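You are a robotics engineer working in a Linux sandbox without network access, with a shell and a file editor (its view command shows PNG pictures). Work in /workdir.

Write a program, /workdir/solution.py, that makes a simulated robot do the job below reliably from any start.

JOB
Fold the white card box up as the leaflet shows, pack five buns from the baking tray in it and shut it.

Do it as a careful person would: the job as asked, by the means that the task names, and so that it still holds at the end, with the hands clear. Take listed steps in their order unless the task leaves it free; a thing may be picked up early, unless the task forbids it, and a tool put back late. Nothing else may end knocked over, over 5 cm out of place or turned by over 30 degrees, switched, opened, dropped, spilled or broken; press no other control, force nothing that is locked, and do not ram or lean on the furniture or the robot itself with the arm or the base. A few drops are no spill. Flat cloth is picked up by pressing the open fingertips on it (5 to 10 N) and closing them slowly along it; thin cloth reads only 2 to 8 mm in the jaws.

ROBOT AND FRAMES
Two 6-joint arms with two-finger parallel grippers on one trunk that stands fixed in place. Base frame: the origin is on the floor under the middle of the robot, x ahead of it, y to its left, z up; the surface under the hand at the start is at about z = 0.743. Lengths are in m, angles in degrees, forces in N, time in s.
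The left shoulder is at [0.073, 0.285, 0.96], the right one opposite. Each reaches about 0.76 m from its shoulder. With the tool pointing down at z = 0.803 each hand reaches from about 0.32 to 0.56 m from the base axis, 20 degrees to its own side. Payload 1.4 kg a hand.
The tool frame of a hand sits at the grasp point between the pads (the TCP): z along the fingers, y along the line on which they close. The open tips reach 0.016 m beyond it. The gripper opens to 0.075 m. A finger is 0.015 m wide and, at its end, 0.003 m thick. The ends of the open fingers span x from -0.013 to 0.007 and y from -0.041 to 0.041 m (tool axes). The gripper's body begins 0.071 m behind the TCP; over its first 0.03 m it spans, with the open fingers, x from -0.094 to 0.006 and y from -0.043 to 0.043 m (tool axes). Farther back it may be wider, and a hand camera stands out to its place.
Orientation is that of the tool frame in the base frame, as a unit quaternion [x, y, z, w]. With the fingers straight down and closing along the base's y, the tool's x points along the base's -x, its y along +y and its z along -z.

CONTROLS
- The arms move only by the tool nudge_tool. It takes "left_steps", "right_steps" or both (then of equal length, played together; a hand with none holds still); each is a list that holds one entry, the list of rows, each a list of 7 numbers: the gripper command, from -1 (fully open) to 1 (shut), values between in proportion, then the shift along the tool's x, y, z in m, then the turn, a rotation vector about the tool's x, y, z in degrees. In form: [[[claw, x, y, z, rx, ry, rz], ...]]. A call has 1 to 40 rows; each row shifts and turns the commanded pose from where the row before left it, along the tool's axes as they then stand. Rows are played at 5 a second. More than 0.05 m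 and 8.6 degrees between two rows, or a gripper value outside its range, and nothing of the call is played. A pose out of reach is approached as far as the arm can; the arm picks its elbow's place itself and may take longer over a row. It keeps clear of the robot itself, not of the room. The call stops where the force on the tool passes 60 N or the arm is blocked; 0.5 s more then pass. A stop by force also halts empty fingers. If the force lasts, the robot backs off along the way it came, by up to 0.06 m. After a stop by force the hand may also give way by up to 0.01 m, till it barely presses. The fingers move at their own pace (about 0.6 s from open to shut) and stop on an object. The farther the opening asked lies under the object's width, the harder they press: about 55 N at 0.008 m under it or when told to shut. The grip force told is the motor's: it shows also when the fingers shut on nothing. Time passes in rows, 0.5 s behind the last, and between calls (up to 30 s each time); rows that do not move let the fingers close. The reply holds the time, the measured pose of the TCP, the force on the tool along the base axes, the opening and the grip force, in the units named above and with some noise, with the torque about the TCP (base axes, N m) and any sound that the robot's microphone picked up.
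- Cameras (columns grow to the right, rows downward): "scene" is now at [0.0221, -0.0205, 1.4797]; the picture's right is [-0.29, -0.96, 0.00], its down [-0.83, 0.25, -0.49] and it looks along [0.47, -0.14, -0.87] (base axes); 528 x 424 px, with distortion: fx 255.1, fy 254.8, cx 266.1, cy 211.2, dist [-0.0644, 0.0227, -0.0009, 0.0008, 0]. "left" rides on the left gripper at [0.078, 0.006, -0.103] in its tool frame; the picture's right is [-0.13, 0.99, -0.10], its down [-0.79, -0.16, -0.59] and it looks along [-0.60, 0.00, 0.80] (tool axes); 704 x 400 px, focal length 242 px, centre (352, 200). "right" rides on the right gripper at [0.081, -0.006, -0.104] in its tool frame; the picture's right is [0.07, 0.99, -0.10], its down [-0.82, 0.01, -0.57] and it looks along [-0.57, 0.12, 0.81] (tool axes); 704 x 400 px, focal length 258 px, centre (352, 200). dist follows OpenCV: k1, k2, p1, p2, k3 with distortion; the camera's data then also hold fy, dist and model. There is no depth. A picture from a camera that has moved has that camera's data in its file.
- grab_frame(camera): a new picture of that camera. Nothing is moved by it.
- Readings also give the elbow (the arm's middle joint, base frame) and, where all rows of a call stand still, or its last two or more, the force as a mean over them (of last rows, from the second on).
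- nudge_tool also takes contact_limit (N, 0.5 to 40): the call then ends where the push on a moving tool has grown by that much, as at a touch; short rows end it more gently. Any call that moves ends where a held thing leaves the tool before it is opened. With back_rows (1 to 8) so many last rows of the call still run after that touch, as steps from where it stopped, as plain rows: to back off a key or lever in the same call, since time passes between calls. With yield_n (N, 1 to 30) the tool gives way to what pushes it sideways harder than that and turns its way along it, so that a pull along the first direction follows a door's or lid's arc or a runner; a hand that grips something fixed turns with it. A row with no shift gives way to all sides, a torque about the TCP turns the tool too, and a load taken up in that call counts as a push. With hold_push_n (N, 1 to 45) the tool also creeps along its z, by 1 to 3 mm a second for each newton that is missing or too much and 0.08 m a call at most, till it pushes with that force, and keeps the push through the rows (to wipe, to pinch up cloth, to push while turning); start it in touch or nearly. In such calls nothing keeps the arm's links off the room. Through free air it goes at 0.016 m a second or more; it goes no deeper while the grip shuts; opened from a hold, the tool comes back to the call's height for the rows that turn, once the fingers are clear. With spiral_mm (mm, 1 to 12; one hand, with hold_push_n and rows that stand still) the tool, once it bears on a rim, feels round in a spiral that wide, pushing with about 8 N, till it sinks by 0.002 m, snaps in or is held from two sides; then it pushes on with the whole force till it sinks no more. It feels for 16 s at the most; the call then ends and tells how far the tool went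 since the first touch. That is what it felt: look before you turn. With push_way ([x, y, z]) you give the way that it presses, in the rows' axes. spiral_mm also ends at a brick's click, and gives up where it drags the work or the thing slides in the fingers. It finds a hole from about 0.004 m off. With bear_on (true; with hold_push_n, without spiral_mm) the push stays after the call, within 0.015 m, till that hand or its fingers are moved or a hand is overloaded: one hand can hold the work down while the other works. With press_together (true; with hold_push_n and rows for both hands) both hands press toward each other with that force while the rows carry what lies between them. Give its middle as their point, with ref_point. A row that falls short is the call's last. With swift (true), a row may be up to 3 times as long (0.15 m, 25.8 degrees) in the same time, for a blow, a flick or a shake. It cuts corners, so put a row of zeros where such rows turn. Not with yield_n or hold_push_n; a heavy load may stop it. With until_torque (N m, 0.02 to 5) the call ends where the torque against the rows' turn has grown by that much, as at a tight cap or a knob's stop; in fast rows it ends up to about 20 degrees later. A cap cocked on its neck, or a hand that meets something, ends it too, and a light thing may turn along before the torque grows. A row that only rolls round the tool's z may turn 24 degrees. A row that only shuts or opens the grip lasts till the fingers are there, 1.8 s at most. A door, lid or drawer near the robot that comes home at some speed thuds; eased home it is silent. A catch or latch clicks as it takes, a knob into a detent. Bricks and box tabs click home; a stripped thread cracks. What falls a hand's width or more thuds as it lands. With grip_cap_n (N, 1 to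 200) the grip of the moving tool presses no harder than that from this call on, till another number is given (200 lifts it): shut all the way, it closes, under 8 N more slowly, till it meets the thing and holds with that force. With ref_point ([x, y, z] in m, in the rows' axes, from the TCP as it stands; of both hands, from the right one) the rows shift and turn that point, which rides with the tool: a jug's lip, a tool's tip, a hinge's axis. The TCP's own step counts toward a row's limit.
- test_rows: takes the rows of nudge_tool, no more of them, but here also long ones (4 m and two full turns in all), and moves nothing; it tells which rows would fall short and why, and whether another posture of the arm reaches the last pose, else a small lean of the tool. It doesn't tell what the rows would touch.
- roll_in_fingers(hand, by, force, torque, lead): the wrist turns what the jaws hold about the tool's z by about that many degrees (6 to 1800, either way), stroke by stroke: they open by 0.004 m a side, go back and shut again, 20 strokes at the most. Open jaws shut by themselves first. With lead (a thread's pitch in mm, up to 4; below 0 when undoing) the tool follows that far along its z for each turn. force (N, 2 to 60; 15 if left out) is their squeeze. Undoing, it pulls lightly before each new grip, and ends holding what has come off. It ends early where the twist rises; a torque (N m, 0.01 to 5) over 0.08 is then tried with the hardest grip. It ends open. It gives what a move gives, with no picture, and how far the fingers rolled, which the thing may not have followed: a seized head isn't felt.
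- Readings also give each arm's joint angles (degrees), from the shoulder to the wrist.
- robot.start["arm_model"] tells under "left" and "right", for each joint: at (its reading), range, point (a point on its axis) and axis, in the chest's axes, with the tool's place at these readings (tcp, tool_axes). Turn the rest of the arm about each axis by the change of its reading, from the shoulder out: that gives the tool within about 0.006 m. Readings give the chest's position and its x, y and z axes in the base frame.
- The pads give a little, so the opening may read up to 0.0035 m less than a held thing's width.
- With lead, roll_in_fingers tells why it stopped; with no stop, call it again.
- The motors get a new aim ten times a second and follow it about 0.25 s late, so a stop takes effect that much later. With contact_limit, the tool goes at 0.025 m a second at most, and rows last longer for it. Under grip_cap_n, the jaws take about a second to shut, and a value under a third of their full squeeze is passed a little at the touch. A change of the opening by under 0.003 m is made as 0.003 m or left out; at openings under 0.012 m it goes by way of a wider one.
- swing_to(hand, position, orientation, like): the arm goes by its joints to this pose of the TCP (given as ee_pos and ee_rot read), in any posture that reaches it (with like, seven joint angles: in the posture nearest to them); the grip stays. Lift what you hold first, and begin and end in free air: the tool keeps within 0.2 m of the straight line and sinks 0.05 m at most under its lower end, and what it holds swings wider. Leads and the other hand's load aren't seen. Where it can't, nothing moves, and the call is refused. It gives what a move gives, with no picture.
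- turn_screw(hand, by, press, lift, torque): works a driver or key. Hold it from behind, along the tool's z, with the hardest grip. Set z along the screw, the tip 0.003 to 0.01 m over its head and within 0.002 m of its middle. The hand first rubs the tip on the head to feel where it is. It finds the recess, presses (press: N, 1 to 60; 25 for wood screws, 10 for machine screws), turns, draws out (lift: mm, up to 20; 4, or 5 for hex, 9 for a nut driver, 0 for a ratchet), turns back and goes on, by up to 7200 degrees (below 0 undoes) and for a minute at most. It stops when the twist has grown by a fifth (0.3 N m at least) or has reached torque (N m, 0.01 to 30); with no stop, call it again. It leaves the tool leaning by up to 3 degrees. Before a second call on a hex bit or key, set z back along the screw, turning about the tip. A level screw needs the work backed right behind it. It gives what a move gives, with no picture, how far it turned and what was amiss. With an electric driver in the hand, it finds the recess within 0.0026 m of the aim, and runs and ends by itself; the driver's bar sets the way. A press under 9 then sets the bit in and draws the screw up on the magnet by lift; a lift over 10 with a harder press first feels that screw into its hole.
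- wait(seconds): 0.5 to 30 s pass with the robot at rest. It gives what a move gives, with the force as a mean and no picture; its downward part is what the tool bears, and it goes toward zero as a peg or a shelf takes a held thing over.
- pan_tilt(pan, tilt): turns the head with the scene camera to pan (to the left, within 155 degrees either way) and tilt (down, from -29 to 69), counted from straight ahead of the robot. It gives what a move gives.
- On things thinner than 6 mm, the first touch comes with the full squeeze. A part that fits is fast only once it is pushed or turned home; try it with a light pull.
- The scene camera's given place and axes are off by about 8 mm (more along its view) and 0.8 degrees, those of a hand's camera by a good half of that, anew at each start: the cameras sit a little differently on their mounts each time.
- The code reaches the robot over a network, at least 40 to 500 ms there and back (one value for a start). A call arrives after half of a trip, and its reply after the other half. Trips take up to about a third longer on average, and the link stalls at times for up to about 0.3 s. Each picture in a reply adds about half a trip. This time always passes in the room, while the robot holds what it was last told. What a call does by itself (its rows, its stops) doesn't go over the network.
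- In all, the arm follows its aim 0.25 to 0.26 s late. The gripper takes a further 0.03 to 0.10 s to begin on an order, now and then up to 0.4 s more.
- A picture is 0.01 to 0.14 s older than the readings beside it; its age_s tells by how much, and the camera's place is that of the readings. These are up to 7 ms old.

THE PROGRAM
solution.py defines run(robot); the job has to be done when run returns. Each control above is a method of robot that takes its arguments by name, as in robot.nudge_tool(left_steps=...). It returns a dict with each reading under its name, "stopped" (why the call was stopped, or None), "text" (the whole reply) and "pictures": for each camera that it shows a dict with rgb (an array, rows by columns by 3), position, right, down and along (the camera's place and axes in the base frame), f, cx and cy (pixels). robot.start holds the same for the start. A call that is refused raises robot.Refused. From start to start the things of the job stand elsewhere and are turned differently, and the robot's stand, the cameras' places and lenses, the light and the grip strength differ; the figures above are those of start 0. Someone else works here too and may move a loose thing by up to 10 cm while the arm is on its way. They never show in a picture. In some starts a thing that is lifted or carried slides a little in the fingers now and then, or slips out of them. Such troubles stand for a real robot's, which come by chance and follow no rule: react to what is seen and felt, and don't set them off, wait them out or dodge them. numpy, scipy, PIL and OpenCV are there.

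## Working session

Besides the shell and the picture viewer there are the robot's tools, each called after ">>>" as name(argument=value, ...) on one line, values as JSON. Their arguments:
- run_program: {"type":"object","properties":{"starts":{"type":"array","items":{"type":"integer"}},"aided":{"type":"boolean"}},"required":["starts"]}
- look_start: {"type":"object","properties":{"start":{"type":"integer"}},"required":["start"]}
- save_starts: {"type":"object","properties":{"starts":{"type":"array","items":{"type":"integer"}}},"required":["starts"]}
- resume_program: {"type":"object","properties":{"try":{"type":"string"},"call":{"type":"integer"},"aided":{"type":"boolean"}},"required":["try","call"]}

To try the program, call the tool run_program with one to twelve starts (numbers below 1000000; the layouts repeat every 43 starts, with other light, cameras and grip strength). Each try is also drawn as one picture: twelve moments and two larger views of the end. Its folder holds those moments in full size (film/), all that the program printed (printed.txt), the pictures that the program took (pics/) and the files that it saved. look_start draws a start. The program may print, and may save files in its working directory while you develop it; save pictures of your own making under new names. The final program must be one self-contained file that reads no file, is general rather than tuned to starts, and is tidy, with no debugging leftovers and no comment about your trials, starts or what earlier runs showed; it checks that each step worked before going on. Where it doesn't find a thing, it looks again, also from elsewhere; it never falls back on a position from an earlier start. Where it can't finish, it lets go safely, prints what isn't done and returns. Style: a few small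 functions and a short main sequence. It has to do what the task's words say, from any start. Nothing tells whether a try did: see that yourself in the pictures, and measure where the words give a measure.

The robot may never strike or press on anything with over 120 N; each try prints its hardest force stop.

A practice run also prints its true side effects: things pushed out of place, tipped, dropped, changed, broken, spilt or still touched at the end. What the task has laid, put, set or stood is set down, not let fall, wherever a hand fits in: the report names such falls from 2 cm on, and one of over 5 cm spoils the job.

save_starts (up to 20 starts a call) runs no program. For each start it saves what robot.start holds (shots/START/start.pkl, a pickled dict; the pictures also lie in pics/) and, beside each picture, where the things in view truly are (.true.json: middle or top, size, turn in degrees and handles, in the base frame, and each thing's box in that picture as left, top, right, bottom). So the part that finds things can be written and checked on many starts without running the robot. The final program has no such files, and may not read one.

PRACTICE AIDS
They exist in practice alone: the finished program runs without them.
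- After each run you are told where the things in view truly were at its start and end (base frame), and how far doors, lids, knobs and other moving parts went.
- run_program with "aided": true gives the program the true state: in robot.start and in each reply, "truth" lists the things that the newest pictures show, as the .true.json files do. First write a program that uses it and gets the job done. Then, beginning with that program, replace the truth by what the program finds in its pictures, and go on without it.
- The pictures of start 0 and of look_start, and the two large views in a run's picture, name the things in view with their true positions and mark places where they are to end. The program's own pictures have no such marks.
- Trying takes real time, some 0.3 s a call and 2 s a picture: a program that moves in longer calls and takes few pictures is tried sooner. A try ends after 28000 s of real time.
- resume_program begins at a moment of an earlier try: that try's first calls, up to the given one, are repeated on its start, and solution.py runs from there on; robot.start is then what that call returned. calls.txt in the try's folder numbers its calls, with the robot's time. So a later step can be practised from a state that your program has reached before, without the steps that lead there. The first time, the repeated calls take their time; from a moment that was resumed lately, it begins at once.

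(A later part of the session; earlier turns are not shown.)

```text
truly, parts that move: white card box left side turns from 90 (shut) to 0 (open) degrees: 0 at the start, 0 to 140.3 on the way, 89.6 at the end; white card box left front ear turns from 90 (shut) to 0 (open) degrees: -0 at the start, -12.1 to 141.8 on the way, 89.6 at the end; white card box front wall turns from 90 (shut) to 0 (open) degrees: -0 at the start, -2.1 to 90.7 on the way, 89.5 at the end; white card box wall top turns from 90 (shut) to 0 (open) degrees: -0 at the start, -0.1 to 83.8 on the way, 81.6 at the end; white card box inner wall turns from 90 (shut) to 0 (open) degrees: 0 at the start, 0 to 143.3 on the way, 97.5 at the end; white card box left back ear turns from 90 (shut) to 0 (open) degrees: 0 at the start, -12.1 to 150.1 on the way, 89.4 at the end; white card box back wall turns from 90 (shut) to 0 (open) degrees: -0 at the start, -1.4 to 90.5 on the way, 87.9 at the end; white card box right side turns from 90 (shut) to 0 (open) degrees: 0 at the start, 0 to 141.9 on the way, 89.6 at the end

start 139: the program ran to its end; ended at 1652 s after 1302 calls; force stops 0; side effects: none; picture: runs/111_start139/film.png
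truly, at the start (base frame, m): white card box middle [0.42, 0.288, 0.738], turned -35.0 degrees; bun middle [0.377, -0.019, 0.754], turned -151.0 degrees; white card box inside top [0.421, 0.289, 0.74], turned -35.0 degrees; bun middle [0.362, -0.192, 0.754], turned 58.0 degrees; bun middle [0.397, -0.1, 0.754], turned -61.0 degrees; bun middle [0.439, -0.182, 0.754], turned -171.0 degrees; bun middle [0.456, -0.014, 0.754], turned -25.0 degrees; baking tray middle [0.405, -0.091, 0.742], turned 0.0 degrees; white card box inner wall middle [0.318, 0.144, 0.738], turned to 0.0 degrees (shut 90.0, open 0.0); white card box wall top middle [0.334, 0.166, 0.738], turned to -0.0 degrees (shut 90.0, open 0.0); white card box front wall middle [0.35, 0.189, 0.738], turned to -0.0 degrees (shut 90.0, open 0.0); white card box left front ear middle [0.255, 0.255, 0.738], turned to -0.0 degrees (shut 90.0, open 0.0); white card box right front ear middle [0.444, 0.121, 0.738], turned to -0.0 degrees (shut 90.0, open 0.0); white card box left side middle [0.325, 0.355, 0.738], turned to 0.0 degrees (shut 90.0, open 0.0); white card box right side middle [0.515, 0.221, 0.738], turned to 0.0 degrees (shut 90.0, open 0.0); white card box back wall middle [0.49, 0.387, 0.738], turned to -0.0 degrees (shut 90.0, open 0.0)
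truly, at the end (base frame, m): white card box middle [0.38, 0.181, 0.738], turned -8.0 degrees; bun middle [0.426, 0.238, 0.753], turned 11.0 degrees; white card box inside top [0.38, 0.183, 0.74], turned -8.0 degrees; bun middle [0.356, 0.249, 0.753], turned -157.0 degrees; bun middle [0.416, 0.141, 0.753], turned -111.0 degrees; bun middle [0.343, 0.153, 0.753], turned 43.0 degrees; white card box left back ear middle [0.33, 0.283, 0.763], turned to 89.4 degrees (shut 90.0, open 0.0); white card box back wall middle [0.394, 0.278, 0.763], turned to 87.5 degrees (shut 90.0, open 0.0); white card box left lid wing middle [0.296, 0.198, 0.765], turned to 94.2 degrees (shut 90.0, open 0.0); white card box left side middle [0.289, 0.194, 0.763], turned to 89.6 degrees (shut 90.0, open 0.0); white card box right back ear middle [0.457, 0.265, 0.763], turned to 89.4 degrees (shut 90.0, open 0.0); white card box lid middle [0.381, 0.188, 0.785], turned to 94.3 degrees (shut 90.0, open 0.0); white card box right lid wing middle [0.466, 0.173, 0.765], turned to 90.8 degrees (shut 90.0, open 0.0)
truly, parts that move: white card box inner wall turns from 90 (shut) to 0 (open) degrees: 0 at the start, 0 to 144.5 on the way, 92.6 at the end; white card box wall top turns from 90 (shut) to 0 (open) degrees: -0 at the start, -0.1 to 89 on the way, 86.5 at the end; white card box front wall turns from 90 (shut) to 0 (open) degrees: -0 at the start, -1.2 to 90.6 on the way, 89.4 at the end; white card box left front ear turns from 90 (shut) to 0 (open) degrees: -0 at the start, -12 to 142.9 on the way, 89.6 at the end; white card box right front ear turns from 90 (shut) to 0 (open) degrees: -0 at the start, -21.1 to 141.1 on the way, 89.6 at the end; white card box left side turns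 from 90 (shut) to 0 (open) degrees: 0 at the start, 0 to 140.3 on the way, 89.6 at the end; white card box right side turns from 90 (shut) to 0 (open) degrees: 0 at the start, 0 to 143.7 on the way, 89.6 at the end; white card box back wall turns from 90 (shut) to 0 (open) degrees: -0 at the start, -1 to 90.5 on the way, 87.5 at the end

start 140: the program ran to its end; ended at 1996 s after 1450 calls; force stops 0; side effects: none; picture: runs/111_start140/film.png
truly, at the start (base frame, m): white card box middle [0.469, 0.291, 0.748], turned 7.0 degrees; bun middle [0.496, -0.144, 0.764], turned -126.0 degrees; white card box inside top [0.469, 0.293, 0.75], turned 7.0 degrees; bun middle [0.448, -0.085, 0.764], turned -87.0 degrees; bun middle [0.596, -0.169, 0.764], turned 69.0 degrees; bun middle [0.398, -0.167, 0.764], turned 30.0 degrees; bun middle [0.571, -0.227, 0.764], turned 39.0 degrees; white card box left front ear middle [0.369, 0.155, 0.748], turned to -0.0 degrees (shut 90.0, open 0.0); white card box left side middle [0.354, 0.277, 0.748], turned to 0.0 degrees (shut 90.0, open 0.0); white card box front wall middle [0.484, 0.171, 0.748], turned to -0.0 degrees (shut 90.0, open 0.0); white card box wall top middle [0.487, 0.143, 0.748], turned to -0.0 degrees (shut 90.0, open 0.0); white card box inner wall middle [0.491, 0.116, 0.748], turned to 0.0 degrees (shut 90.0, open 0.0); white card box left back ear middle [0.339, 0.397, 0.748], turned to 0.0 degrees (shut 90.0, open 0.0); white card box right front ear middle [0.599, 0.184, 0.748], turned to -0.0 degrees (shut 90.0, open 0.0); white card box back wall middle [0.454, 0.412, 0.748], turned to -0.0 degrees (shut 90.0, open 0.0); white card box right side middle [0.584, 0.306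, 0.748], turned to 0.0 degrees (shut 90.0, open 0.0)
truly, at the end (base frame, m): white card box middle [0.411, 0.138, 0.748], turned -8.0 degrees; bun middle [0.453, 0.189, 0.763], turned -41.0 degrees; white card box inside top [0.411, 0.14, 0.75], turned -8.0 degrees; bun middle [0.38, 0.198, 0.763], turned -116.0 degrees; bun middle [0.408, 0.146, 0.763], turned -76.0 degrees; bun middle [0.365, 0.097, 0.763], turned 146.0 degrees; white card box left back ear middle [0.361, 0.24, 0.773], turned to 89.4 degrees (shut 90.0, open 0.0); white card box back wall middle [0.425, 0.235, 0.773], turned to 87.5 degrees (shut 90.0, open 0.0); white card box left lid wing middle [0.326, 0.155, 0.775], turned to 91.8 degrees (shut 90.0, open 0.0); white card box left side middle [0.32, 0.151, 0.773], turned to 89.6 degrees (shut 90.0, open 0.0); white card box right back ear middle [0.488, 0.222, 0.773], turned to 89.4 degrees (shut 90.0, open 0.0); white card box lid middle [0.412, 0.145, 0.794], turned to 94.3 degrees (shut 90.0, open 0.0)
truly, parts that move: white card box left front ear turns from 90 (shut) to 0 (open) degrees: -0 at the start, -14.4 to 142.5 on the way, 89.6 at the end; white card box left side turns from 90 (shut) to 0 (open) degrees: 0 at the start, 0 to 141.5 on the way, 89.6 at the end; white card box front wall turns from 90 (shut) to 0 (open) degrees: -0 at the start, -2.5 to 90.7 on the way, 89.4 at the end; white card box wall top turns from 90 (shut) to 0 (open) degrees: -0 at the start, -0.1 to 89.4 on the way, 87.5 at the end; white card box inner wall turns from 90 (shut) to 0 (open) degrees: 0 at the start, 0 to 142.7 on the way, 91.6 at the end; white card box left back ear turns from 90 (shut) to 0 (open) degrees: 0 at the start, -14.4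 to 150.4 on the way, 89.4 at the end; white card box right front ear turns from 90 (shut) to 0 (open) degrees: -0 at the start, -14.2 to 141.2 on the way, 89.6 at the end; white card box back wall turns from 90 (shut) to 0 (open) degrees: -0 at the start, -0.7 to 90.5 on the way, 87.5 at the end
Trying to lock the front: the tabs did not click home.
```

```bash
cd /workdir && cat ends.py && python3 ends.py 111 && cmp solution.py old/r107/solution.py && echo same; tail -n 5 runs/111*/printed.txt | grep -v '^$'; ls runs/111_start129 runs/111_start129/film
```

```text
# ends.py PREFIX: per try the packed box and the shut box (head camera), and the last hand picture
import sys,glob,json,cv2,numpy as np,os,re
rows=[]
for d in sorted(sum((glob.glob(f'runs/{p}*') for p in sys.argv[1:]),[])):
    P=sorted(glob.glob(d+'/pics/*.png'),key=lambda f:int(os.path.basename(f).split('_')[0]))
    S=[f for f in P if 'scene' in f];R=[f for f in P if 'right' in f]
    def crop(f):
        return cv2.resize(cv2.imread(f)[160:290,165:295],(225,225),interpolation=cv2.INTER_CUBIC)
    n=lambda f:int(os.path.basename(f).split('_')[0])
    packed=[f for f in S if n(f)<n(S[-1])-60][-1]
    im=np.hstack([crop(packed),crop(S[-1]),cv2.resize(cv2.imread(R[-1])[:330,90:614],(357,225),interpolation=cv2.INTER_AREA)])
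    cv2.putText(im,d.split('start')[1],(4,16),0,.6,(0,255,255),2);rows.append(im)
rows+=[rows[0]*0]*(len(rows)%2)
cv2.imwrite('v/a.png',np.vstack([np.hstack(rows[i:i+2]) for i in range(0,len(rows),2)]))
same
==> runs/111_start129/printed.txt <==
==> runs/111_start130/printed.txt <==
==> runs/111_start131/printed.txt <==
==> runs/111_start132/printed.txt <==
==> runs/111_start133/printed.txt <==
==> runs/111_start134/printed.txt <==
==> runs/111_start135/printed.txt <==
==> runs/111_start136/printed.txt <==
==> runs/111_start137/printed.txt <==
Trying to fold the ears: the left arm has no room for its work.
Trying to fold the ears: the left arm can't reach its work.
Trying to fold the ears: the left arm has no room for its work.
Trying to crease the front: the box did not come along.
==> runs/111_start138/printed.txt <==
==> runs/111_start139/printed.txt <==
==> runs/111_start140/printed.txt <==
Trying to lock the front: the tabs did not click home.
runs/111_start129:
calls.txt
film
film.png
pics
printed.txt
solution.py

runs/111_start129/film:
00_0s.png
01_71s.png
02_147s.png
03_296s.png
04_587s.png
05_803s.png
06_1221s.png
07_1445s.png
08_1571s.png
09_1635s.png
10_1746s.png
11_1766s.png
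```

View /workdir/v/a.png

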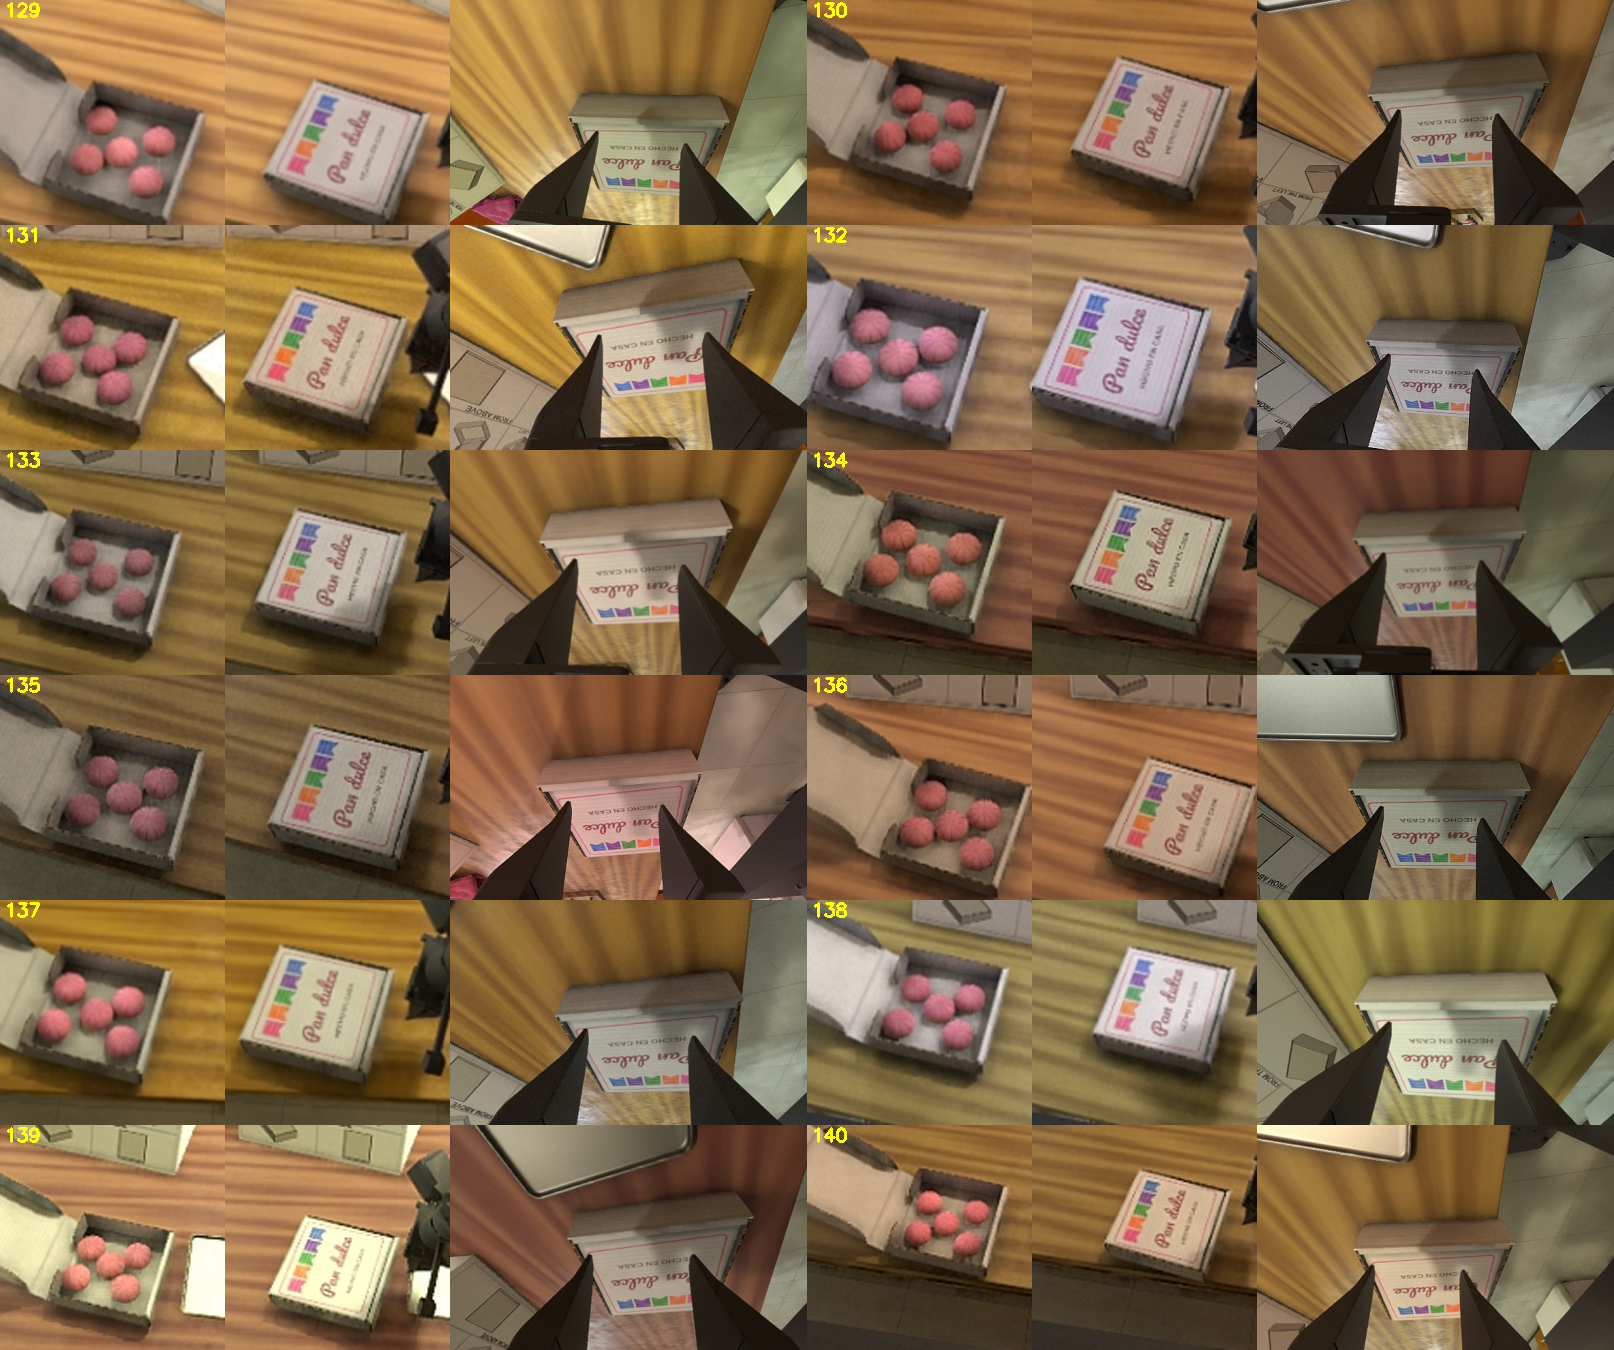

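```bash
cd /workdir && head -c 500 runs/111_start132/calls.txt; echo; grep -i -E 'stop|left the tool|thud|block' runs/111_*/calls.txt runs/107_*/calls.txt | cut -c1-260 | head -30; cmp solution.py runs/111_start140/solution.py && echo final-is-last-run; grep -n -E 'open\(|pickle|truth|imwrite' solution.py
```

```text
1 1.1 s pan_tilt
2 1.2 s test_rows
3 5.0 s nudge_tool
4 5.1 s test_rows
5 7.9 s nudge_tool
6 8.0 s grab_frame
7 8.9 s test_rows
8 12.1 s nudge_tool
9 12.2 s test_rows
10 13.2 s nudge_tool
11 13.2 s test_rows
12 14.4 s nudge_tool
13 14.5 s test_rows
14 15.3 s nudge_tool
15 15.4 s test_rows
16 16.2 s nudge_tool
17 16.3 s test_rows
18 19.5 s nudge_tool
19 19.6 s test_rows
20 23.6 s nudge_tool
21 23.7 s grab_frame
22 24.6 s test_rows
23 30.7 s nudge_tool
24 30.8 s grab_frame
25 31.0 s test_rows
26 3
final-is-last-run
```

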